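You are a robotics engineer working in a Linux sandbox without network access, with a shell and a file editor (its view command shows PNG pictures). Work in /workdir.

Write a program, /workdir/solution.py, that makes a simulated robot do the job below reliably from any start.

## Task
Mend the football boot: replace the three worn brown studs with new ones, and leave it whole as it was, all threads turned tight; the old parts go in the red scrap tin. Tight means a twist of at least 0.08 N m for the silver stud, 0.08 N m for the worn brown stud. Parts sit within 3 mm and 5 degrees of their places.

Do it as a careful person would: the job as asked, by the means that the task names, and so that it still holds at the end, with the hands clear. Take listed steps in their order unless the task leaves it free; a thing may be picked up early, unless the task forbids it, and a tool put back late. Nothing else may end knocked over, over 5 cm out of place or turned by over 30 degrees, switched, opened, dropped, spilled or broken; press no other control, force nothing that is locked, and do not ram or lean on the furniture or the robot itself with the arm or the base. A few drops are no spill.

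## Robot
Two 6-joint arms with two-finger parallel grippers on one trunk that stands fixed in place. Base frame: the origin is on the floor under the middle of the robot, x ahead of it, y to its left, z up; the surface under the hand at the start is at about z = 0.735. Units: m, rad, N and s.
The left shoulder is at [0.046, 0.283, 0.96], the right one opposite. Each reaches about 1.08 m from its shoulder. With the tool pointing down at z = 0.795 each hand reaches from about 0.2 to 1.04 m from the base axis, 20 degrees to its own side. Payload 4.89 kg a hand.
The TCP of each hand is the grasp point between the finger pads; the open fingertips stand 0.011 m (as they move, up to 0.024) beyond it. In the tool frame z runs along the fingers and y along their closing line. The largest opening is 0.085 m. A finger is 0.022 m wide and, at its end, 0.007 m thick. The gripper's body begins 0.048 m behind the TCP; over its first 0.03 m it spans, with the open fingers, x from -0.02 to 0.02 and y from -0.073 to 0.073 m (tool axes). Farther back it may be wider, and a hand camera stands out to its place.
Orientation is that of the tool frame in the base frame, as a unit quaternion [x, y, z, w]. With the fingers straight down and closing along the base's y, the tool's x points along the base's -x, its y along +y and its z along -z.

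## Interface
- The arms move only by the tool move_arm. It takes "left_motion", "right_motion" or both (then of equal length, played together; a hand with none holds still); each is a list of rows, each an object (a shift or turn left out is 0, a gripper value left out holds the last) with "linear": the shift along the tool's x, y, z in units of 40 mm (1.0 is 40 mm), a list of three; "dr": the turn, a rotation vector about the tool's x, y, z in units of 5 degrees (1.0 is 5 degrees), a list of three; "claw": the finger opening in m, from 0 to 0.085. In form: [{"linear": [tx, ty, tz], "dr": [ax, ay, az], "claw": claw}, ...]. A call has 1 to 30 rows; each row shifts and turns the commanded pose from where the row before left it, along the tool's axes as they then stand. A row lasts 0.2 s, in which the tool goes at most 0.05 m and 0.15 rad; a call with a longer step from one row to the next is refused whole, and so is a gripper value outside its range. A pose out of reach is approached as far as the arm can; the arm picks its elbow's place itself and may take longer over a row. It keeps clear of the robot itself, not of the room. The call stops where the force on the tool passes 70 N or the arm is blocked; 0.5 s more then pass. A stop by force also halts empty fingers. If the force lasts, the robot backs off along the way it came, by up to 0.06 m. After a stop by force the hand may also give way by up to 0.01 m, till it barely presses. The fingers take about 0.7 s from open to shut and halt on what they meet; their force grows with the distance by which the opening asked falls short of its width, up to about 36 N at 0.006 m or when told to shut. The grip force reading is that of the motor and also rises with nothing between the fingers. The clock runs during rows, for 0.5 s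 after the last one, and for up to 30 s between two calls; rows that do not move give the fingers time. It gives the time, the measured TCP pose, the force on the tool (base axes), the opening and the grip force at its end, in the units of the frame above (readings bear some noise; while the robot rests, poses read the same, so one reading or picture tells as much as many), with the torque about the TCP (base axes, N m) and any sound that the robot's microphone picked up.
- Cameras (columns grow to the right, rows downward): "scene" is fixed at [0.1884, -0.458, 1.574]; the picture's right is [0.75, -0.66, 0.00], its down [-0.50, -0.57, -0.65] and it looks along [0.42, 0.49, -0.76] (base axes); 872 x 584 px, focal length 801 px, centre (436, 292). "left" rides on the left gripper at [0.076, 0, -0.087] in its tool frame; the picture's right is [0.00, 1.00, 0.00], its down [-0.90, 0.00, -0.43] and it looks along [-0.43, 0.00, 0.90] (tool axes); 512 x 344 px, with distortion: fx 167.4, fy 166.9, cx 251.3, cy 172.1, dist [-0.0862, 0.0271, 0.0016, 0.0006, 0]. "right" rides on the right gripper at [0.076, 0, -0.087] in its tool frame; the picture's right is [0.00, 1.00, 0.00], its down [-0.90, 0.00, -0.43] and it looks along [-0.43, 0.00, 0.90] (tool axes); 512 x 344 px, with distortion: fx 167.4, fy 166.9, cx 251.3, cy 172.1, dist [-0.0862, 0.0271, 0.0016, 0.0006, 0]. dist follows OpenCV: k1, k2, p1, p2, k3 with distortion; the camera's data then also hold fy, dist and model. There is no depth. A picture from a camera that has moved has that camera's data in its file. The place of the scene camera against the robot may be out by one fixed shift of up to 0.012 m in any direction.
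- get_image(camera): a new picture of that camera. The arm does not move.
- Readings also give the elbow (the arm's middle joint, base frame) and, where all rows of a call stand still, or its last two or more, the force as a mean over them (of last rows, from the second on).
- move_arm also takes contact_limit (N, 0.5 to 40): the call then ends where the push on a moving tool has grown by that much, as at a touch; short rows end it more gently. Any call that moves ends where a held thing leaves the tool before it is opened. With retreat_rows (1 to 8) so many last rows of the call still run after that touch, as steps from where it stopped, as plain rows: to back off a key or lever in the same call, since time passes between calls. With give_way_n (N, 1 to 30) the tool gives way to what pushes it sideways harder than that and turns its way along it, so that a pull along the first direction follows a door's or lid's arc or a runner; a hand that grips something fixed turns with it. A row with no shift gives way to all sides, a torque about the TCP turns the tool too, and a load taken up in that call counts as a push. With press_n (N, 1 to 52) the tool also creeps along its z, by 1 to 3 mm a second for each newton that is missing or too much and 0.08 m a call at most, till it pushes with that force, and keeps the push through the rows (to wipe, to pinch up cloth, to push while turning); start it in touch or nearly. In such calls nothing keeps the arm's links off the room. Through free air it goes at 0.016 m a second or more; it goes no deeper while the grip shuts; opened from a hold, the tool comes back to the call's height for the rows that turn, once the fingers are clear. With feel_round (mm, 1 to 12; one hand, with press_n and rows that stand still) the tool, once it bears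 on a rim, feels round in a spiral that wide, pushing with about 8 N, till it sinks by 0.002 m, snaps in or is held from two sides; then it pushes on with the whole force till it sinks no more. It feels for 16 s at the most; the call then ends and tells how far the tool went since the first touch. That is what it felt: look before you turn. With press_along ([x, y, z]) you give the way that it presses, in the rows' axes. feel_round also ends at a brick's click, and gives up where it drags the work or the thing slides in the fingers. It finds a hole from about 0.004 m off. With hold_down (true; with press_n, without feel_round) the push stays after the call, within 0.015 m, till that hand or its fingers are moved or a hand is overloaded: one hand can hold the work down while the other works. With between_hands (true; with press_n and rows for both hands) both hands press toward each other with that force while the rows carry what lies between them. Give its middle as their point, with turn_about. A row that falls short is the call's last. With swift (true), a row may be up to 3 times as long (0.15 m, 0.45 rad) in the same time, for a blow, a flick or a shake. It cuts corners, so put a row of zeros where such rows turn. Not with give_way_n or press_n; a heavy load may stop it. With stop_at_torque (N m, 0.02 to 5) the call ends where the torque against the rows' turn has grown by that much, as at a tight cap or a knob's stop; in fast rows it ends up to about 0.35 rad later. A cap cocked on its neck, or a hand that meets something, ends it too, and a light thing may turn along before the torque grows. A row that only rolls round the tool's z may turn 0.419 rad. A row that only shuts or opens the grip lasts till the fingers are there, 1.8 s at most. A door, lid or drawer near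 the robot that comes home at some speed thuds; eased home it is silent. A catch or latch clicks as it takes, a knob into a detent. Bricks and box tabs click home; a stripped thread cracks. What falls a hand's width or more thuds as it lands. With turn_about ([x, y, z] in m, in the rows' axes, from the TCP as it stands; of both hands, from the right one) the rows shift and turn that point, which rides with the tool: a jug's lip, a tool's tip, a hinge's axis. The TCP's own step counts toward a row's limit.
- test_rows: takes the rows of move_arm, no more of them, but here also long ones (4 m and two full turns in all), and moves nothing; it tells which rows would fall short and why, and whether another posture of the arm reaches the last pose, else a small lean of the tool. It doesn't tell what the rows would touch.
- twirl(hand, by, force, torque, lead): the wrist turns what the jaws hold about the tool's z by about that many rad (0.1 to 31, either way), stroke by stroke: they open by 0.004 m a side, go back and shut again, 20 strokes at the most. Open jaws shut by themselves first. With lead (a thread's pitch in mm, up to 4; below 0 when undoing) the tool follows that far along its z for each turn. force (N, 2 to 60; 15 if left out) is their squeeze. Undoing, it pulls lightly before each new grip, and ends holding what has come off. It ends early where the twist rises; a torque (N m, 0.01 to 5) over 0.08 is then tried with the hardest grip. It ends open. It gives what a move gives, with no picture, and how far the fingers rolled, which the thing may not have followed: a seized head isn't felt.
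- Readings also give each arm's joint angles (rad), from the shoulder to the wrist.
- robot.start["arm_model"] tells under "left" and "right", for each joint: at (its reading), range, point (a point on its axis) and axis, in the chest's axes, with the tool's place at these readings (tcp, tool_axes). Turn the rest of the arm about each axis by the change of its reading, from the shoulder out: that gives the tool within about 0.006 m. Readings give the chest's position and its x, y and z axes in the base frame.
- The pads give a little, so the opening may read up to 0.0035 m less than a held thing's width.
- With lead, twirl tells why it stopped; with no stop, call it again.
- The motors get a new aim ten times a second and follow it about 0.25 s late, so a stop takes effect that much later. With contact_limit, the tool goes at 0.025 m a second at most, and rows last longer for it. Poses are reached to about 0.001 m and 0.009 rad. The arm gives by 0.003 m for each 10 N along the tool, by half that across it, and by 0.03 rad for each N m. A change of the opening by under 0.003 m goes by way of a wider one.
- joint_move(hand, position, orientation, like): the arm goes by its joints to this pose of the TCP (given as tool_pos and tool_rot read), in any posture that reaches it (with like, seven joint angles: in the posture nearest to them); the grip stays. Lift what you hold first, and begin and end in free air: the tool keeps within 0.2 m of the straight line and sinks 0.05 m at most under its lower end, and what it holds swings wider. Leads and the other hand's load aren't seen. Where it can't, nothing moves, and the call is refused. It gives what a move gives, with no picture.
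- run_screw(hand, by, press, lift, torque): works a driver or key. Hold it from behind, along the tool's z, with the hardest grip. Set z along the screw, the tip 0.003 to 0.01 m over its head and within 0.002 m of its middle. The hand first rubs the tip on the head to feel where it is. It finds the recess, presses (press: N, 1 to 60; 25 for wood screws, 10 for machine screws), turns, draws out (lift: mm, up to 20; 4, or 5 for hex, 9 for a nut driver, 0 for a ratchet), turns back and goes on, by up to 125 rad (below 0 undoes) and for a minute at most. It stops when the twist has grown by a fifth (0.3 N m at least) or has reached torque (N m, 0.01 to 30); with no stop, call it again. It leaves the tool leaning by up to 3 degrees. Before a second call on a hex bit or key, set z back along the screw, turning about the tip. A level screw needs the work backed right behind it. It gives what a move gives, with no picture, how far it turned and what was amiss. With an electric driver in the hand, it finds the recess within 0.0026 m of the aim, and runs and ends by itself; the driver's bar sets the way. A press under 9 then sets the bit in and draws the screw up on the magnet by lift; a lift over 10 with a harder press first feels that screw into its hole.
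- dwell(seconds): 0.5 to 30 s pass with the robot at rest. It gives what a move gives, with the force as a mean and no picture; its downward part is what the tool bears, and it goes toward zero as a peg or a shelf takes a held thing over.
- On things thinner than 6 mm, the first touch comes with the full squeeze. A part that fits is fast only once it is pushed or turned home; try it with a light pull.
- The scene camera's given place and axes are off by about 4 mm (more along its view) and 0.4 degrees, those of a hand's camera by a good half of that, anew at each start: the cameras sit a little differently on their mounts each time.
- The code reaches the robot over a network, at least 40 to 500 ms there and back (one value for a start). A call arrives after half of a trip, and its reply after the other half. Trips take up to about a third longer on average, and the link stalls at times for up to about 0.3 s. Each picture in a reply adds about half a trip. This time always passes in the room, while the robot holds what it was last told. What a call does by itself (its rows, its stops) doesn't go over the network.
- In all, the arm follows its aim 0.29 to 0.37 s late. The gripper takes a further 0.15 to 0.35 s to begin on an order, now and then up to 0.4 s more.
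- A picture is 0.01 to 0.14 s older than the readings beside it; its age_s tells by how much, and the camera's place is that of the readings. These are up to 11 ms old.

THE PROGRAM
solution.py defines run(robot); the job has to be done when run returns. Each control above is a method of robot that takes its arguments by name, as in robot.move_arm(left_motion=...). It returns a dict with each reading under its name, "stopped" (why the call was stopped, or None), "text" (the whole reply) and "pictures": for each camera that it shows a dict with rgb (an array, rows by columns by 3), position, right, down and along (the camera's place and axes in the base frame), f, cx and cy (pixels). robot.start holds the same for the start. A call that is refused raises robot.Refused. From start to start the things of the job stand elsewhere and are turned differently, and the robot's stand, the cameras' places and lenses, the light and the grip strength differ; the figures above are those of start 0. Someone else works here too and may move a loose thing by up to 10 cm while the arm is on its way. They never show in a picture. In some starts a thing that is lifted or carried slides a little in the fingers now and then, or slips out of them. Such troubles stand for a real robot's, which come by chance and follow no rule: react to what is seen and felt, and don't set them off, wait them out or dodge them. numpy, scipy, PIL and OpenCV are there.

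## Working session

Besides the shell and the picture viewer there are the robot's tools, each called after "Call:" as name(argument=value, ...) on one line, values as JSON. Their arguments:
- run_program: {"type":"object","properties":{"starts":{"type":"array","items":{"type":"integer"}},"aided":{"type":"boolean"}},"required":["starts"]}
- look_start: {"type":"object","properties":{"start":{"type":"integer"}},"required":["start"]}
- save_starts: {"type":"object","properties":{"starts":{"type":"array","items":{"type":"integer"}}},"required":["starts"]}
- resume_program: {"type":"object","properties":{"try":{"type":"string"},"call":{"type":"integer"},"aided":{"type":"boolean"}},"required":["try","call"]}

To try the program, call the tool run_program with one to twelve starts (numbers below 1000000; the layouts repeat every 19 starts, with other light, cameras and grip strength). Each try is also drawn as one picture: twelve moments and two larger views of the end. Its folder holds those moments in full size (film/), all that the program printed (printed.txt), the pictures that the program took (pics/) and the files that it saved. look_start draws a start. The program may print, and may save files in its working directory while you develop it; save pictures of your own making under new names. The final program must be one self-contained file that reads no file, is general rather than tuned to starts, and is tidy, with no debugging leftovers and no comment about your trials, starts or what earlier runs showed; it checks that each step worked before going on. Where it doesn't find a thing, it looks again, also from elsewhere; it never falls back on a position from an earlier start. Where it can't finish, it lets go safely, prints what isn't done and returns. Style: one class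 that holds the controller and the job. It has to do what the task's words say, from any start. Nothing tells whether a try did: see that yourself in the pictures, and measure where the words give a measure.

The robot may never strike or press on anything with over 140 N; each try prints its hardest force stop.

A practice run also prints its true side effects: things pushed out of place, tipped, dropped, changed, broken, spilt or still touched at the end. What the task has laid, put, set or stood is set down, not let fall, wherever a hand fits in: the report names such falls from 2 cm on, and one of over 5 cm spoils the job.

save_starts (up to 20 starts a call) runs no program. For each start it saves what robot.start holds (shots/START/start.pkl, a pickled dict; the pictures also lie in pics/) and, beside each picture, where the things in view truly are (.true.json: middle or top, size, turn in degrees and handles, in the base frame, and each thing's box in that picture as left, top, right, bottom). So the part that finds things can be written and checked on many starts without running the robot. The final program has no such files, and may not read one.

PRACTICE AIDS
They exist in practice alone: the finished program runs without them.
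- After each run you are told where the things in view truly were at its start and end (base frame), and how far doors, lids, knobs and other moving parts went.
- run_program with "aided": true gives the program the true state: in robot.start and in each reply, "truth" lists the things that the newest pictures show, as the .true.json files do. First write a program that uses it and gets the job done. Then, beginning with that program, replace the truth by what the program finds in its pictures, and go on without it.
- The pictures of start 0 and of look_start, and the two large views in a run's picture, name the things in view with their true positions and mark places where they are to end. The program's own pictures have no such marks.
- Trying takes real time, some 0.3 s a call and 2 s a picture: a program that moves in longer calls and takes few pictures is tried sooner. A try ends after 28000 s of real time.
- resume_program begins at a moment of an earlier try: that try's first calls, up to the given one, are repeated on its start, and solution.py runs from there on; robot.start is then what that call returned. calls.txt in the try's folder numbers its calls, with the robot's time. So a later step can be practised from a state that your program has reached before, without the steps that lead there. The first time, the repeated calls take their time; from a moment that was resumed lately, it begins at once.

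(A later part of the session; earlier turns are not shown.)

Call:
run_program(starts=[81,89,84,85,86,78], aided=true)

```text
start 81: the program ran to its end; ended at 784 s after 376 calls; force stops 0; side effects: worn stud is still touched; worn stud was dropped, not set down; picture: runs/018_start81/film.png
truly, at the start (base frame, m): silver stud middle [0.49, 0.085, 0.743], turned -115.0 degrees; silver stud middle [0.699, -0.002, 0.853], turned -90.0 degrees; silver stud middle [0.649, -0.124, 0.853], turned -90.0 degrees; silver stud middle [0.778, -0.074, 0.746], turned 32.0 degrees; silver stud middle [0.699, 0.15, 0.743], turned -164.0 degrees; silver stud middle [0.706, -0.18, 0.853], turned -90.0 degrees; worn brown stud middle [0.657, -0.002, 0.849], turned -90.0 degrees; worn brown stud middle [0.707, -0.124, 0.849], turned -90.0 degrees; worn brown stud middle [0.656, -0.18, 0.849], turned -90.0 degrees; scrap tin top [0.59, -0.252, 0.739], turned -106.0 degrees; stud holder middle [0.611, 0.117, 0.745], turned -97.0 degrees; red lace middle [0.67, 0.263, 0.745]; red lace tip middle [0.665, 0.272, 0.738], turned -91.0 degrees; red scrap tin middle [0.59, -0.252, 0.749], turned -106.0 degrees
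truly, at the end (base frame, m): silver stud middle [0.504, -0.101, 0.743], turned 60.0 degrees; silver stud middle [0.699, -0.002, 0.853], turned -90.0 degrees; silver stud middle [0.649, -0.124, 0.853], turned -90.0 degrees; silver stud middle [0.778, -0.074, 0.746], turned 32.0 degrees; silver stud middle [0.699, 0.15, 0.743], turned -164.0 degrees; silver stud middle [0.706, -0.18, 0.853], turned -90.0 degrees; worn brown stud middle [0.529, -0.004, 0.767], turned 174.0 degrees; worn brown stud middle [0.707, -0.124, 0.849], turned -90.0 degrees; worn brown stud middle [0.656, -0.18, 0.849], turned -90.0 degrees; scrap tin top [0.59, -0.252, 0.739], turned -106.0 degrees; stud holder middle [0.611, 0.117, 0.745], turned -97.0 degrees; red scrap tin middle [0.59, -0.252, 0.749], turned -106.0 degrees; red lace middle [0.67, 0.263, 0.745]; red lace tip middle [0.665, 0.272, 0.738], turned -91.0 degrees; leaflet middle [0.943, -0.197, 0.868], turned -97.0 degrees
  put 90 -> 90
  put 0 -> 0
drop silver 0.16 [([-4.0, 48.0], 0.743, 108)]
  put 90 -> 90
  put 90 -> 90
  put 90 -> 90
  put 90 -> 90
  put 90 -> 90
  put 90 -> 90
drop brown 0.17 [([-37.0, 10.0], 0.743, 180)]
drop brown 0.17 [([9.0, -31.0], 0.743, 90)]
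drop brown 0.07 [([-35.0, 39.0], 0.743, 180)]

start 89: the program ran to its end; ended at 879 s after 386 calls; force stops 0; side effects: worn stud is still touched; picture: runs/018_start89/film.png
truly, at the start (base frame, m): silver stud middle [0.64, 0.219, 0.746], turned -112.0 degrees; silver stud middle [0.749, 0.048, 0.853], turned -90.0 degrees; silver stud middle [0.699, -0.074, 0.853], turned -90.0 degrees; silver stud middle [0.67, 0.094, 0.743], turned 156.0 degrees; silver stud middle [0.839, -0.14, 0.746], turned -7.0 degrees; silver stud middle [0.756, -0.13, 0.853], turned -90.0 degrees; worn brown stud middle [0.707, 0.048, 0.849], turned -90.0 degrees; worn brown stud middle [0.757, -0.074, 0.849], turned -90.0 degrees; worn brown stud middle [0.706, -0.13, 0.849], turned -90.0 degrees; scrap tin top [0.619, -0.124, 0.739], turned 134.0 degrees; stud holder middle [0.728, 0.142, 0.745], turned -90.0 degrees; red lace middle [0.72, 0.312, 0.745]; red lace tip middle [0.715, 0.322, 0.738], turned -91.0 degrees; red scrap tin middle [0.619, -0.124, 0.749], turned 134.0 degrees
truly, at the end (base frame, m): silver stud middle [0.578, 0.173, 0.746], turned 42.0 degrees; silver stud middle [0.749, 0.048, 0.853], turned -90.0 degrees; silver stud middle [0.699, -0.074, 0.853], turned -90.0 degrees; silver stud middle [0.428, -0.001, 0.743], turned -165.0 degrees; silver stud middle [0.839, -0.14, 0.746], turned -7.0 degrees; silver stud middle [0.756, -0.13, 0.853], turned -90.0 degrees; worn brown stud middle [0.613, 0.047, 0.768], turned -154.0 degrees; worn brown stud middle [0.757, -0.074, 0.849], turned -90.0 degrees; worn brown stud middle [0.706, -0.13, 0.849], turned -90.0 degrees; scrap tin top [0.619, -0.124, 0.739], turned 134.0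 degrees; stud holder middle [0.728, 0.142, 0.745], turned -90.0 degrees; red scrap tin middle [0.619, -0.124, 0.749], turned 134.0 degrees; red lace middle [0.72, 0.312, 0.745]; red lace tip middle [0.715, 0.322, 0.738], turned -91.0 degrees; leaflet middle [1.024, -0.131, 0.868], turned -89.0 degrees
  put 0 -> 0
drop silver 0.16 [([-26.0, 20.0], 0.746, 180)]
  put 90 -> 90
  put 90 -> 90
  put 90 -> 90
  put 90 -> 90
  put 90 -> 90
  put 90 -> 90
  put 90 -> 90
drop brown 0.16 [([22.0, 17.0], 0.743, 180)]
drop brown 0.17 [([-44.0, -56.0], 0.743, 180)]
drop brown 0.07 [([24.0, 3.0], 0.742, 40)]

start 84: the program ran to its end; ended at 800 s after 383 calls; force stops 0; side effects: worn stud was dropped, not set down; picture: runs/018_start84/film.png
truly, at the start (base frame, m): silver stud middle [0.664, 0.017, 0.746], turned 36.0 degrees; silver stud middle [0.599, 0.048, 0.853], turned -90.0 degrees; silver stud middle [0.549, -0.074, 0.853], turned -90.0 degrees; silver stud middle [0.557, 0.214, 0.746], turned -126.0 degrees; silver stud middle [0.499, -0.035, 0.746], turned 162.0 degrees; silver stud middle [0.606, -0.13, 0.853], turned -90.0 degrees; worn brown stud middle [0.557, 0.048, 0.849], turned -90.0 degrees; worn brown stud middle [0.607, -0.074, 0.849], turned -90.0 degrees; worn brown stud middle [0.556, -0.13, 0.849], turned -90.0 degrees; scrap tin top [0.578, -0.263, 0.739], turned -90.0 degrees; stud holder middle [0.578, 0.142, 0.745], turned -90.0 degrees; red scrap tin middle [0.578, -0.263, 0.749], turned -90.0 degrees; red lace middle [0.569, 0.312, 0.745]; red lace tip middle [0.565, 0.322, 0.738], turned -91.0 degrees
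truly, at the end (base frame, m): silver stud middle [0.497, 0.138, 0.745], turned -114.0 degrees; silver stud middle [0.599, 0.048, 0.853], turned -90.0 degrees; silver stud middle [0.549, -0.074, 0.853], turned -90.0 degrees; silver stud middle [0.401, 0.0, 0.746], turned 45.0 degrees; silver stud middle [0.444, -0.125, 0.743], turned 31.0 degrees; silver stud middle [0.606, -0.13, 0.853], turned -90.0 degrees; worn brown stud middle [0.527, 0.042, 0.744], turned 47.0 degrees; worn brown stud middle [0.607, -0.074, 0.849], turned -90.0 degrees; worn brown stud middle [0.556, -0.13, 0.849], turned -90.0 degrees; scrap tin top [0.578, -0.263, 0.739], turned -90.0 degrees; stud holder middle [0.578, 0.142, 0.745], turned -90.0 degrees; red scrap tin middle [0.578, -0.263, 0.749], turned -90.0 degrees; red lace middle [0.569, 0.312, 0.745]; red lace tip middle [0.565, 0.322, 0.738], turned -91.0 degrees
drop silver 0.06 [([-14.0, -9.0], 0.743, 90)]
  put 0 -> 0
drop silver 0.16 [([-36.0, -75.0], 0.743, 90)]
  put 0 -> 0
  the fingers did not close on a stud's hexagon
drop silver 0.16 [([44.0, -55.0], 0.745, 40), ([-9.0, -318.0], 0.743, 108)]
  there is no room to take a silver stud
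drop silver 0.16 [([22.0, -26.0], 0.743, 108), ([1.0, -137.0], 0.743, 108)]
  put 90 -> 90
  put 0 -> 0
drop brown 0.17 [([-13.0, 13.0], 0.743, 90)]
drop brown 0.17 [([-15.0, -75.0], 0.743, 180)]
drop brown 0.17 [([84.0, -54.0], 0.744, 101)]
  there is no room to take a brown stud

start 85: the program ran to its end; ended at 824 s after 411 calls; force stops 0; side effects: worn stud is still touched; picture: runs/018_start85/film.png
truly, at the start (base frame, m): silver stud middle [0.478, -0.085, 0.746], turned -36.0 degrees; silver stud middle [0.599, 0.048, 0.853], turned -90.0 degrees; silver stud middle [0.549, -0.074, 0.853], turned -90.0 degrees; silver stud middle [0.503, 0.178, 0.746], turned -162.0 degrees; silver stud middle [0.66, 0.041, 0.746], turned -53.0 degrees; silver stud middle [0.606, -0.13, 0.853], turned -90.0 degrees; worn brown stud middle [0.557, 0.048, 0.849], turned -90.0 degrees; worn brown stud middle [0.607, -0.074, 0.849], turned -90.0 degrees; worn brown stud middle [0.556, -0.13, 0.849], turned -90.0 degrees; scrap tin top [0.578, -0.263, 0.739], turned -90.0 degrees; stud holder middle [0.578, 0.142, 0.745], turned -90.0 degrees; red lace middle [0.569, 0.312, 0.745]; red scrap tin middle [0.578, -0.263, 0.749], turned -90.0 degrees; red lace tip middle [0.565, 0.322, 0.738], turned -91.0 degrees; leaflet middle [0.834, -0.099, 0.868], turned -104.0 degrees
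truly, at the end (base frame, m): silver stud middle [0.431, -0.024, 0.743], turned -105.0 degrees; silver stud middle [0.599, 0.048, 0.853], turned -90.0 degrees; silver stud middle [0.549, -0.074, 0.853], turned -90.0 degrees; silver stud middle [0.503, 0.178, 0.746], turned -162.0 degrees; silver stud middle [0.606, -0.13, 0.853], turned -90.0 degrees; worn brown stud middle [0.404, 0.06, 0.767], turned -106.0 degrees; worn brown stud middle [0.607, -0.074, 0.849], turned -90.0 degrees; worn brown stud middle [0.556, -0.13, 0.849], turned -90.0 degrees; scrap tin top [0.578, -0.263, 0.739], turned -90.0 degrees; stud holder middle [0.578, 0.142, 0.745], turned -90.0 degrees; red lace middle [0.569, 0.312, 0.745]; red lace tip middle [0.565, 0.322, 0.738], turned -91.0 degrees; red scrap tin middle [0.578, -0.263, 0.749], turned -90.0 degrees; leaflet middle [0.834, -0.099, 0.868], turned -104.0 degrees
drop silver 0.16 [([-36.0, 38.0], 0.743, 108)]
  put 90 -> 90
  put 0 -> 0
drop silver 0.06 [([17.0, 16.0], 0.743, 90)]
  put 90 -> 90
  put 90 -> 90
  put 90 -> 90
  put 90 -> 90
  put 90 -> 90
drop brown 0.06 [([-44.0, -16.0], 0.743, 90)]
drop brown 0.16 [([-60.0, -28.0], 0.743, 180)]
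drop brown 0.06 [([1.0, -76.0], 0.742, 40)]

start 86: the program ran to its end; ended at 809 s after 386 calls; force stops 0; side effects: worn stud is still touched; picture: runs/018_start86/film.png
truly, at the start (base frame, m): silver stud middle [0.67, 0.109, 0.746], turned -147.0 degrees; silver stud middle [0.599, 0.048, 0.853], turned -90.0 degrees; silver stud middle [0.549, -0.074, 0.853], turned -90.0 degrees; silver stud middle [0.69, 0.159, 0.746], turned 13.0 degrees; silver stud middle [0.516, 0.098, 0.746], turned -79.0 degrees; silver stud middle [0.606, -0.13, 0.853], turned -90.0 degrees; worn brown stud middle [0.557, 0.048, 0.849], turned -90.0 degrees; worn brown stud middle [0.607, -0.074, 0.849], turned -90.0 degrees; worn brown stud middle [0.556, -0.13, 0.849], turned -90.0 degrees; scrap tin top [0.578, -0.263, 0.739], turned -90.0 degrees; red scrap tin middle [0.578, -0.263, 0.749], turned -90.0 degrees; red lace middle [0.57, 0.312, 0.745]; red lace tip middle [0.565, 0.322, 0.738], turned -91.0 degrees; stud holder middle [0.578, 0.142, 0.745], turned -90.0 degrees; lacing chart middle [0.888, 0.452, 0.87], turned -90.0 degrees; leaflet middle [0.851, -0.094, 0.868], turned -98.0 degrees
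truly, at the end (base frame, m): silver stud middle [0.67, 0.109, 0.746], turned -147.0 degrees; silver stud middle [0.599, 0.048, 0.853], turned -90.0 degrees; silver stud middle [0.549, -0.074, 0.853], turned -90.0 degrees; silver stud middle [0.69, 0.159, 0.746], turned 13.0 degrees; silver stud middle [0.429, -0.002, 0.743], turned -135.0 degrees; silver stud middle [0.606, -0.13, 0.853], turned -90.0 degrees; worn brown stud middle [0.385, 0.048, 0.769], turned -15.0 degrees; worn brown stud middle [0.607, -0.074, 0.849], turned -90.0 degrees; worn brown stud middle [0.556, -0.13, 0.849], turned -90.0 degrees; scrap tin top [0.578, -0.263, 0.739], turned -90.0 degrees; stud holder middle [0.578, 0.142, 0.745], turned -90.0 degrees; red lace middle [0.57, 0.312, 0.745]; red lace tip middle [0.565, 0.322, 0.738], turned -91.0 degrees; red scrap tin middle [0.578, -0.263, 0.749], turned -90.0 degrees
drop silver 0.16 [([5.0, -18.0], 0.743, 108)]
  put 90 -> 108
  put 90 -> 90
  put 90 -> 90
  put 90 -> 90
  put 90 -> 90
  put 90 -> 90
  put 90 -> 90
  put 90 -> 90
drop brown 0.17 [([32.0, -14.0], 0.743, 180)]
drop brown 0.17 [([-2.0, 0.0], 0.743, 180)]
drop brown 0.07 [([-37.0, -59.0], 0.743, 90)]

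start 78: the program ran to its end; ended at 880 s after 380 calls; force stops 0; side effects: worn stud was dropped, not set down; picture: runs/018_start78/film.png
truly, at the start (base frame, m): silver stud middle [0.488, 0.035, 0.746], turned -146.0 degrees; silver stud middle [0.599, 0.048, 0.853], turned -90.0 degrees; silver stud middle [0.549, -0.074, 0.853], turned -90.0 degrees; silver stud middle [0.688, -0.02, 0.746], turned 45.0 degrees; silver stud middle [0.692, -0.091, 0.746], turned -19.0 degrees; silver stud middle [0.606, -0.13, 0.853], turned -90.0 degrees; worn brown stud middle [0.557, 0.048, 0.849], turned -90.0 degrees; worn brown stud middle [0.607, -0.074, 0.849], turned -90.0 degrees; worn brown stud middle [0.556, -0.13, 0.849], turned -90.0 degrees; scrap tin top [0.568, -0.22, 0.739], turned -14.0 degrees; stud holder middle [0.578, 0.142, 0.745], turned -90.0 degrees; red scrap tin middle [0.568, -0.22, 0.749], turned -14.0 degrees; red lace middle [0.57, 0.312, 0.745]; red lace tip middle [0.565, 0.322, 0.738], turned -91.0 degrees
truly, at the end (base frame, m): silver stud middle [0.328, 0.05, 0.746], turned 90.0 degrees; silver stud middle [0.599, 0.048, 0.853], turned -90.0 degrees; silver stud middle [0.549, -0.074, 0.853], turned -90.0 degrees; silver stud middle [0.688, -0.02, 0.746], turned 45.0 degrees; silver stud middle [0.418, 0.067, 0.743], turned -114.0 degrees; silver stud middle [0.606, -0.13, 0.853], turned -90.0 degrees; worn brown stud middle [0.265, -0.204, 0.743], turned -15.0 degrees; worn brown stud middle [0.607, -0.074, 0.849], turned -90.0 degrees; worn brown stud middle [0.556, -0.13, 0.849], turned -90.0 degrees; scrap tin top [0.568, -0.22, 0.739], turned -14.0 degrees; stud holder middle [0.578, 0.142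, 0.745], turned -90.0 degrees; red scrap tin middle [0.568, -0.22, 0.749], turned -14.0 degrees; red lace middle [0.57, 0.312, 0.745]; red lace tip middle [0.565, 0.322, 0.738], turned -91.0 degrees
drop silver 0.06 [([-9.0, 19.0], 0.743, 108)]
  put 90 -> 90
  the fingers did not close on a stud's hexagon
drop silver 0.06 [([70.0, -75.0], 0.743, 90), ([14.0, -4.0], 0.743, 90)]
  put 90 -> 90
  put 0 -> 0
drop silver 0.16 [([4.0, -20.0], 0.743, 90), ([3.0, -66.0], 0.743, 90)]
  put 0 -> 0
drop silver 0.06 [([-19.0, 6.0], 0.743, 108), ([-35.0, -125.0], 0.743, 90)]
  put 90 -> 90
drop brown 0.17 [([40.0, -30.0], 0.743, 90)]
drop brown 0.17 [([-206.0, -67.0], 0.743, 90)]
  there is no room to take a brown stud
  put 0 -> 0
```

```bash
cd /workdir/dev; ls; cat mk.sh; wc -l parts/*; cat parts/00_head.py parts/10_class.py
```

```text
cam.py
col.py
core0.py
dbg.py
e1.py
e2.py
e3.py
e4.py
e5.py
e6.py
e7.py
e8.py
lay.py
lib.py
m.png
m2.png
mk.sh
mont.py
mounts.pkl
off.py
parts
sheet.py
sheet0.png
sheet1.png
sheet2.png
sheet3.png
sheet4.png
solemean.npy
t1.py
t10.py
t11.py
t2.py
t3.py
t4.py
t5.py
t6.py
t7.py
t8.py
t9.py
x1.py
x2.py
x3.py
zoom.png
zoom.py
zoom2.png
#!/bin/bash
cd /workdir/dev; cat parts/*.py "$@" > ../solution.py; python3 -m py_compile ../solution.py
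  188 parts/00_head.py
  196 parts/10_class.py
  177 parts/20_see.py
  136 parts/30_room.py
   83 parts/40_studs.py
   68 parts/50_job.py
  199 parts/60_work.py
   43 parts/70_mend.py
    3 parts/90_run.py
 1093 total
"""Mends the football boot: the worn brown studs go into the scrap tin, new ones are screwed in."""
from types import SimpleNamespace as Record

import cv2
import numpy as np
from scipy import ndimage, optimize
from scipy.spatial.transform import Rotation

MM = 0.001
DEG = np.pi / 180
UP = np.array([0.0, 0.0, 1.0])
TABLE = 0.735

# The boot on its last, in mm along it (towards the toe) and across it.
SOLE_HEIGHT = 109.3 * MM
OUTLINE = np.array([(-133, -1, 1), (-128, -20, 20), (-118, -29, 30), (-100, -35, 36), (-80, -36, 37),
                    (-35, -37, 35), (0, -43, 40), (20, -45, 45), (50, -47, 49), (70, -44, 49),
                    (90, -37, 45), (110, -24, 36), (124, -7, 23), (130, 7, 9)]) * MM
SOCKETS = np.array([(-98, 21, 0), (-98, -21, 0), (24, 29, 0), (24, -29, 0),
                    (80, 28, 0), (80, -22, 0)]) * MM
WAIST = np.array([-35, 0, 0]) * MM
BOSS = 3 * MM
PLATE_AT = np.array([-70, 0, 0]) * MM
PLATES = np.array([(112, 96, 9), (24, 134, 9)]) * MM
TIN = np.array([80, 110, 28]) * MM
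TIN_WALL = 4 * MM
HOLDER = np.array([44, 140, 20]) * MM
LEVELS = np.arange(0, 281, 20) * MM

# A stud, measured along its axis from the end of its shank.
SHANK = 5.4 * MM
HEX_MIDDLE = 9.2 * MM
HEX_TOP = 13 * MM
LENGTH = {"silver": 22.4 * MM, "brown": 15.5 * MM}
FLATS = 16 * MM
PITCH = 0.8 * MM / (2 * np.pi)
LEANING = 44 * DEG
RESTING = {"silver": np.array([0, 44, 90, 108, 180]) * DEG, "brown": np.array([0, 44, 90, 180]) * DEG}

FINGERTIP = 23.5 * MM
PAD = 11 * MM
CAMERA = np.array([76, 0, -87]) * MM
SWING = 0.47
GRIP_HEIGHT = 30.8 * MM
OPEN = 27 * MM
STROKE = 300 * DEG
THREAD = 2140 * DEG
TIGHT = 0.18


def rot(vector):
    return Rotation.from_rotvec(vector).as_matrix()


def spin(angle):
    """Turns about z, one for each angle."""
    return rot(np.multiply.outer(angle, UP))


def tool_axes(yaw, pitch=0.0):
    """Fingers down and the camera's side facing yaw; pitch lifts that side."""
    return spin(yaw) @ np.diag([1.0, -1.0, -1.0]) @ rot(np.multiply.outer(pitch, (0.0, 1.0, 0.0)))


def unit(vector):
    return vector / np.linalg.norm(vector, axis=-1, keepdims=True)


def wrap(angle, period=2 * np.pi):
    return (angle + period / 2) % period - period / 2


def combos(*ranges):
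    """All combinations of the given values, one to a row."""
    return np.stack(np.meshgrid(*ranges, indexing="ij"), -1).reshape(-1, len(ranges))


def ramp(value, low, high):
    return np.clip((value - low) / (high - low), 0, 1)


def ring(radius, height, count):
    angle = np.arange(count) * 2 * np.pi / count
    return np.column_stack([radius * np.cos(angle), radius * np.sin(angle), np.full(count, height)])


def box(size):
    return combos((-0.5, 0.5), (-0.5, 0.5), (0, 1)) * size


def placed(thing, points):
    """Takes points from a thing's own frame to the base frame."""
    return thing.at + np.asarray(points) @ spin(thing.yaw).T


def within(thing, points):
    """Takes points from the base frame to a thing's own."""
    return (points - thing.at) @ spin(thing.yaw)


def block(at, yaw, size, shape="box"):
    return Record(at=np.array(at, float), yaw=yaw, size=np.array(size, float), shape=shape)


def off_sole(local):
    """How far points in the boot's frame lie outside the sole's outline; negative within."""
    along, right, left = OUTLINE.T
    u, v = local[..., 0], local[..., 1]
    return np.maximum.reduce([np.interp(u, along, right) - v, v - np.interp(u, along, left),
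                              along[0] - u, u - along[-1]])


def distance(solid, points):
    """How far points lie outside an upright solid; negative within."""
    local = within(solid, points)
    x, y = np.abs(local[..., 0]) - solid.size[0] / 2, np.abs(local[..., 1]) - solid.size[1] / 2
    if solid.shape == "boot":
        side = off_sole(local) - 2 * MM
    elif solid.shape == "round":
        side = np.hypot(local[..., 0], local[..., 1]) - solid.size[0] / 2
    elif solid.shape == "around":
        side = -np.maximum(x, y) - TIN_WALL
    else:
        side = np.where((x > 0) & (y > 0), np.hypot(x, y), np.maximum(x, y))
    over = local[..., 2] - solid.size[2]
    return np.where((side > 0) & (over > 0), np.hypot(side, over), np.maximum(side, over))


SH=[(-0.9,-0.2,0.1),(0.02,0.15,1.0),0.3,3.0,1.1,0.22]
def stud_faces(kind):
    """Corners, faces and normals of a stud's shank, hexagon and cone, about the hexagon's middle."""
    top = 4.9 * MM if kind == "silver" else 6 * MM
    pieces = []
    for (r0, z0), (r1, z1), count in (((2.5 * MM, 0), (2.5 * MM, SHANK), 12),
                                      ((9.2 * MM, SHANK), (9.2 * MM, HEX_TOP), 6),
                                      ((7.2 * MM, HEX_TOP), (top, LENGTH[kind]), 18)):
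        corners = np.vstack([ring(r0, z0 - HEX_MIDDLE, count), ring(r1, z1 - HEX_MIDDLE, count)])
        low = np.arange(count)
        sides = np.column_stack([np.roll(low, 1), low, low + count, np.roll(low, 1) + count])
        edges = np.diff(corners[sides], axis=1)
        normals = np.vstack([-UP, UP, unit(np.cross(edges[:, 0], edges[:, 1]))])
        pieces.append((corners, [low, low + count, *sides], normals))
    return pieces


def stud_corners(kind):
    return np.vstack([corners for corners, _, _ in stud_faces(kind)])


def stud_axes(tilt, yaw):
    """Axes of a stud that rests with its cone tilted towards yaw; x runs through two corners."""
    return spin(yaw) @ rot((0, tilt, 0)) @ spin(np.pi / 2)


def rest_height(kind, tilt):
    """How high the middle of a resting stud's hexagon is."""
    return -(stud_corners(kind) @ stud_axes(tilt, 0)[2]).min()


def pad_reach(gap):
    """How far the fingertips stand beyond the TCP."""
    return np.interp(gap, (0.016, 0.03, 0.05, 0.085), (FINGERTIP, 0.0231, 0.021, 0.011))


def gripper_parts(gap):
    """The fingers, the body and the camera as convex clouds of points in the tool frame."""
    g, tip = gap / 2 / MM, pad_reach(gap) / MM
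    # Two cross-sections of each part: z, x from, x to, y from, y to.
    halves = [((tip, -11, 11, g, g + 7), (tip - 7, -11, 11, g, g + 7)),
              ((tip - 7, -11, 11, g, g + 14), (tip - 40, -11, 11, g, g + 14)),
              ((tip - 40, -13, 13, g, g + 16), (tip - 48, -14, 14, g, g + 33)),
              ((tip - 48, -14, 14, g, g + 33), (tip - 63, -20, 20, g, g + 37)),
              ((tip - 63, -20, 20, 0, g + 37), (-75, -20, 20, 0, 63 + g / 4)),
              ((-75, -20, 20, 0, 63 + g / 4), (-106, -31, 31, 0, 45)),
              ((-106, -38, 38, 0, 38), (-190, -42, 42, 0, 42)),
              ((-87, -55, -31, 0, 17), (-125, -55, -31, 0, 17)),
              ((-87, 85, 88, 0, 12), (-97, 65, 93, 0, 12)),
              ((-97, 65, 93, 0, 12), (-111, 68, 99, 0, 12)),
              ((-111, 68, 99, 0, 12), (-125, 37, 80, 0, 12))]
    mix = combos(np.linspace(0, 1, 4), np.linspace(0, 1, 4), np.linspace(0, 1, 3))
    parts = []
    for near, far in np.array(halves):
        z, x0, x1, y0, y1 = (near + mix[:, :1] * (far - near)).T
        cloud = np.column_stack([x0 + mix[:, 1] * (x1 - x0), y0 + mix[:, 2] * (y1 - y0), z]) * MM
        parts += [cloud, cloud * (1, -1, 1)]
    return parts


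class Cobbler:
    def __init__(self, robot):
        self.robot = robot
        self.state = dict(robot.start)
        self.arms = {hand: self.measure_arm(hand) for hand in ("left", "right")}
        self.hand = self.arm = self.aim = None
        self.mount = np.zeros(6)
        self.table_tint = {}
        self.table = TABLE
        self.boot = self.tin = self.holder = self.floor_plan = None
        self.sockets, self.loose, self.scrap = [], [], []
        self.held = None

    # ---- The arm

    def measure_arm(self, hand):
        """Reads the lengths of an arm's links from its model."""
        model = self.state["arm_model"][hand]
        chest, axes = np.array(self.state["chest position"]), np.array(self.state["chest axes"])
        point, axis = chest + model["point"] @ axes, model["axis"] @ axes
        tcp, tool = chest + model["tcp"] @ axes, (model["tool_axes"] @ axes).T
        length = (tcp - point[5]) @ tool[:, 2]
        wrist = tcp - length * tool[:, 2]
        upper, fore, link = (np.linalg.norm(np.cross(a - b, axis[1])) for a, b in
                             ((point[1], point[3]), (point[3], point[4]), (point[5], wrist)))
        arm = Record(base=point[0], offset=(wrist - point[0]) @ axis[1], reach=upper + fore,
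                     link=link, length=length, sense=np.sign(axis[6] @ tool[:, 2]), zero=0.0,
                     limit=model["range"][6][1] - 0.06)
        arm.zero = arm.sense * model["at"][6] - self.posture(tcp, tool, arm).roll
        return arm

    def posture(self, position, axes, arm=None):
        """The reach to spare, the wrist's roll and the places of the wrist joints at tool poses."""
        arm = arm or self.arm
        wrist = position - arm.length * axes[..., 2]
        x, y, _ = np.moveaxis(wrist - arm.base, -1, 0)
        radius = np.sqrt(np.maximum(x * x + y * y - arm.offset ** 2, 1e-6))
        heading = np.arctan2(y, x) - np.arctan2(arm.offset, radius)
        side = np.stack([-np.sin(heading), np.cos(heading), 0 * heading], -1)
        link = unit(np.cross(axes[..., 2], side))
        knee = wrist - arm.link * link
        forearm = knee - arm.offset * side
        roll = np.arctan2((link * axes[..., 1]).sum(-1), -(link * axes[..., 0]).sum(-1))
        return Record(spare=arm.reach - np.linalg.norm(forearm - arm.base, axis=-1),
                      roll=wrap(arm.zero + roll), joints=np.stack([wrist, knee, forearm], -2))

    def feasible(self, position, axes):
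        posture = self.posture(position, axes)
        return (posture.spare > 3 * MM) & (np.abs(posture.roll) < self.arm.limit)

    def rolled(self, position, roll):
        """Axes with the fingers straight down and the wrist at the given roll."""
        return tool_axes(0) @ spin(roll - self.posture(position, tool_axes(0)).roll)

    def leaned(self, position, axes):
        """Leans the tool back towards the shoulder as far as it takes to reach a position."""
        hinge = unit(np.cross(position - self.arm.base, UP))
        for _ in range(25):
            if self.posture(position, axes).spare > 5 * MM:
                break
            axes = rot(2 * DEG * hinge) @ axes
        return axes

    def use(self, hand):
        self.hand, self.arm = hand, self.arms[hand]
        self.aim = self.pose()

    def reading(self, name):
        return np.array(self.state[f"{self.hand}_{name}"])

    def pose(self, hand=None):
        hand = hand or self.hand
        return (np.array(self.state[hand + "_tool_pos"]),
                Rotation.from_quat(self.state[hand + "_tool_rot"]).as_matrix())

    def path(self, start, goal, step=45 * MM):
        """Poses from one to another, rolling the way that the wrist's range allows."""
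        swing = np.cross(start[1][:, 2], goal[1][:, 2])
        sine = np.linalg.norm(swing)
        swing *= np.arctan2(sine, start[1][:, 2] @ goal[1][:, 2]) / max(sine, 1e-9)
        twist = Rotation.from_matrix((rot(swing) @ start[1]).T @ goal[1]).as_rotvec()[2]
        allowed = self.posture(*goal).roll - self.posture(*start).roll
        twist = allowed + wrap(twist - allowed)
        shift = goal[0] - start[0]
        count = int(max(np.linalg.norm(shift) / step, np.hypot(np.linalg.norm(swing), twist) / 0.14)) + 1
        return [(start[0] + shift * part, rot(swing * part) @ start[1] @ spin(twist * part))
                for part in np.arange(1, count + 1) / count]

    def follow(self, poses, claw=None, **options):
        """Runs through poses. Returns why the arm stopped early, if it did."""
        for first in range(0, len(poses), 30):
            start, rows = self.aim, []
            for position, axes in poses[first:first + 30]:
                turn = Rotation.from_matrix(self.aim[1].T @ axes).as_rotvec()
                rows.append({"linear": ((position - self.aim[0]) @ self.aim[1] / 0.04).tolist(),
                             "dr": (turn / (5 * DEG)).tolist()})
                self.aim = position, axes
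            if claw is not None:
                rows[0]["claw"] = claw
            try:
                self.state.update(self.robot.move_arm(**{self.hand + "_motion": rows}, **options))
            except self.robot.Refused as reason:
                self.aim = start
                raise RuntimeError(f"a move was refused: {reason}") from reason
            stopped, reached = self.state["stopped"], self.pose()
            way = self.aim[0] - start[0]
            if stopped and "row's line" in stopped and way.any():
                self.aim = start[0] + way * ((reached[0] - start[0]) @ way) / (way @ way), reached[1]
            elif stopped or np.linalg.norm(reached[0] - self.aim[0]) > 9 * MM:
                self.aim = reached
            if self.held and (self.reading("finger_gap") < 0.25 * FLATS or "left the tool" in str(stopped)):
                self.held = None
                raise RuntimeError("the stud slipped out of the fingers")
            if stopped:
                return stopped
        return None

    def move(self, position, axes=None, step=45 * MM, **options):
        goal = position, self.aim[1] if axes is None else axes
        return self.follow(self.path(self.aim, goal, step), **options)

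    def shift(self, rise, step=45 * MM, **options):
        return self.move(self.aim[0] + UP * rise, step=step, **options)

    def trim(self, position, **options):
        """Takes out what is left of the arm's error."""
        for gain in (1.0, 0.7, 0.7):
            error = position - self.pose()[0]
            if np.linalg.norm(error) < 0.7 * MM or self.move(self.aim[0] + gain * error, **options):
                break

    def lower(self, position, rise):
        """Comes down on a position from rise above it. Returns the height left if it touches."""
        for left in np.linspace(rise, 0, int(rise / (16 * MM)) + 2)[1:]:
            self.trim(np.append(position[:2], self.pose()[0][2]))
            drop = position[2] + left - self.pose()[0][2]
            if self.shift(drop, step=3 * MM, contact_limit=2.5):
                return self.pose()[0][2] - position[2]
        return None

    def roll(self, angle, rise=0.0, step=0.41, **options):
        """Turns about the tool's axis; positive tightens a thread."""
        position, axes = self.aim
        count = int(abs(angle) / step) + 1
        return self.follow([(position - axes[:, 2] * rise * part, axes @ spin(angle * part))
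                            for part in np.arange(1, count + 1) / count], **options)

    def grip(self, gap):
        self.follow([self.aim], claw=gap)
        return self.reading("finger_gap")

    def feel(self, name, count=1):
        """The mean of a reading's upward part while the arm rests."""
        values = []
        for _ in range(count):
            self.state.update(self.robot.dwell(seconds=0.5))
            values.append(self.reading(name)[2])
        return np.mean(values)

    def pads(self):
        """The place between the ends of the pads."""
        position, axes = self.pose()
        return position + axes[:, 2] * (FINGERTIP - 3 * MM)

    def travel(self, position, axes, claw=None):
        """Goes to a pose: straight if the way is clear, else up, across and down."""
        gap = max(claw or 0.0, self.reading("finger_gap"))
        goal = position, axes
        route = self.path(self.aim, goal, 10 * MM)
        if self.feasible(*map(np.array, zip(*route))).all() and self.room(route, gap).min() > 12 * MM:
            legs = [goal]
        else:
            for height in self.table + np.arange(180, 340, 30) * MM:
                ends = [np.append(place[:2], max(place[2], height)) for place in (self.aim[0], position)]
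                legs = [(ends[0], self.leaned(ends[0], self.aim[1])), (ends[1], self.leaned(ends[1], axes))]
                if self.room(self.path(*legs, 10 * MM), gap).min() > 12 * MM:
                    break
            if legs[0][0][2] > self.aim[0][2] + MM:
                self.move(*legs[0])
            legs = legs[1:] + [goal] * int(legs[1][0][2] > position[2])
        stopped = self.move(*legs[0], claw=claw)
        if not stopped and len(legs) > 1:
            stopped = self.move(*legs[1], step=15 * MM, contact_limit=6)
        if stopped or np.linalg.norm(self.pose()[0] - position) > 15 * MM:
            raise RuntimeError(f"the hand did not get where it was sent: {stopped}")

    def approach(self, position, axes, claw=None, but=None):
        """Goes to a pose from above, with care where it is tight. Returns as lower does."""
        rises = np.arange(20, 161, 10) * MM
        above = position + rises[:, None] * UP
        room = self.room([(place, axes) for place in above], claw or FLATS, but)
        reached = self.feasible(above, np.broadcast_to(axes, (len(above), 3, 3)))
        rise = rises[np.where(reached, np.minimum(room, 10 * MM), -1).argmax()]
        self.travel(position + rise * UP, axes, claw)
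        return self.lower(position, rise)
```

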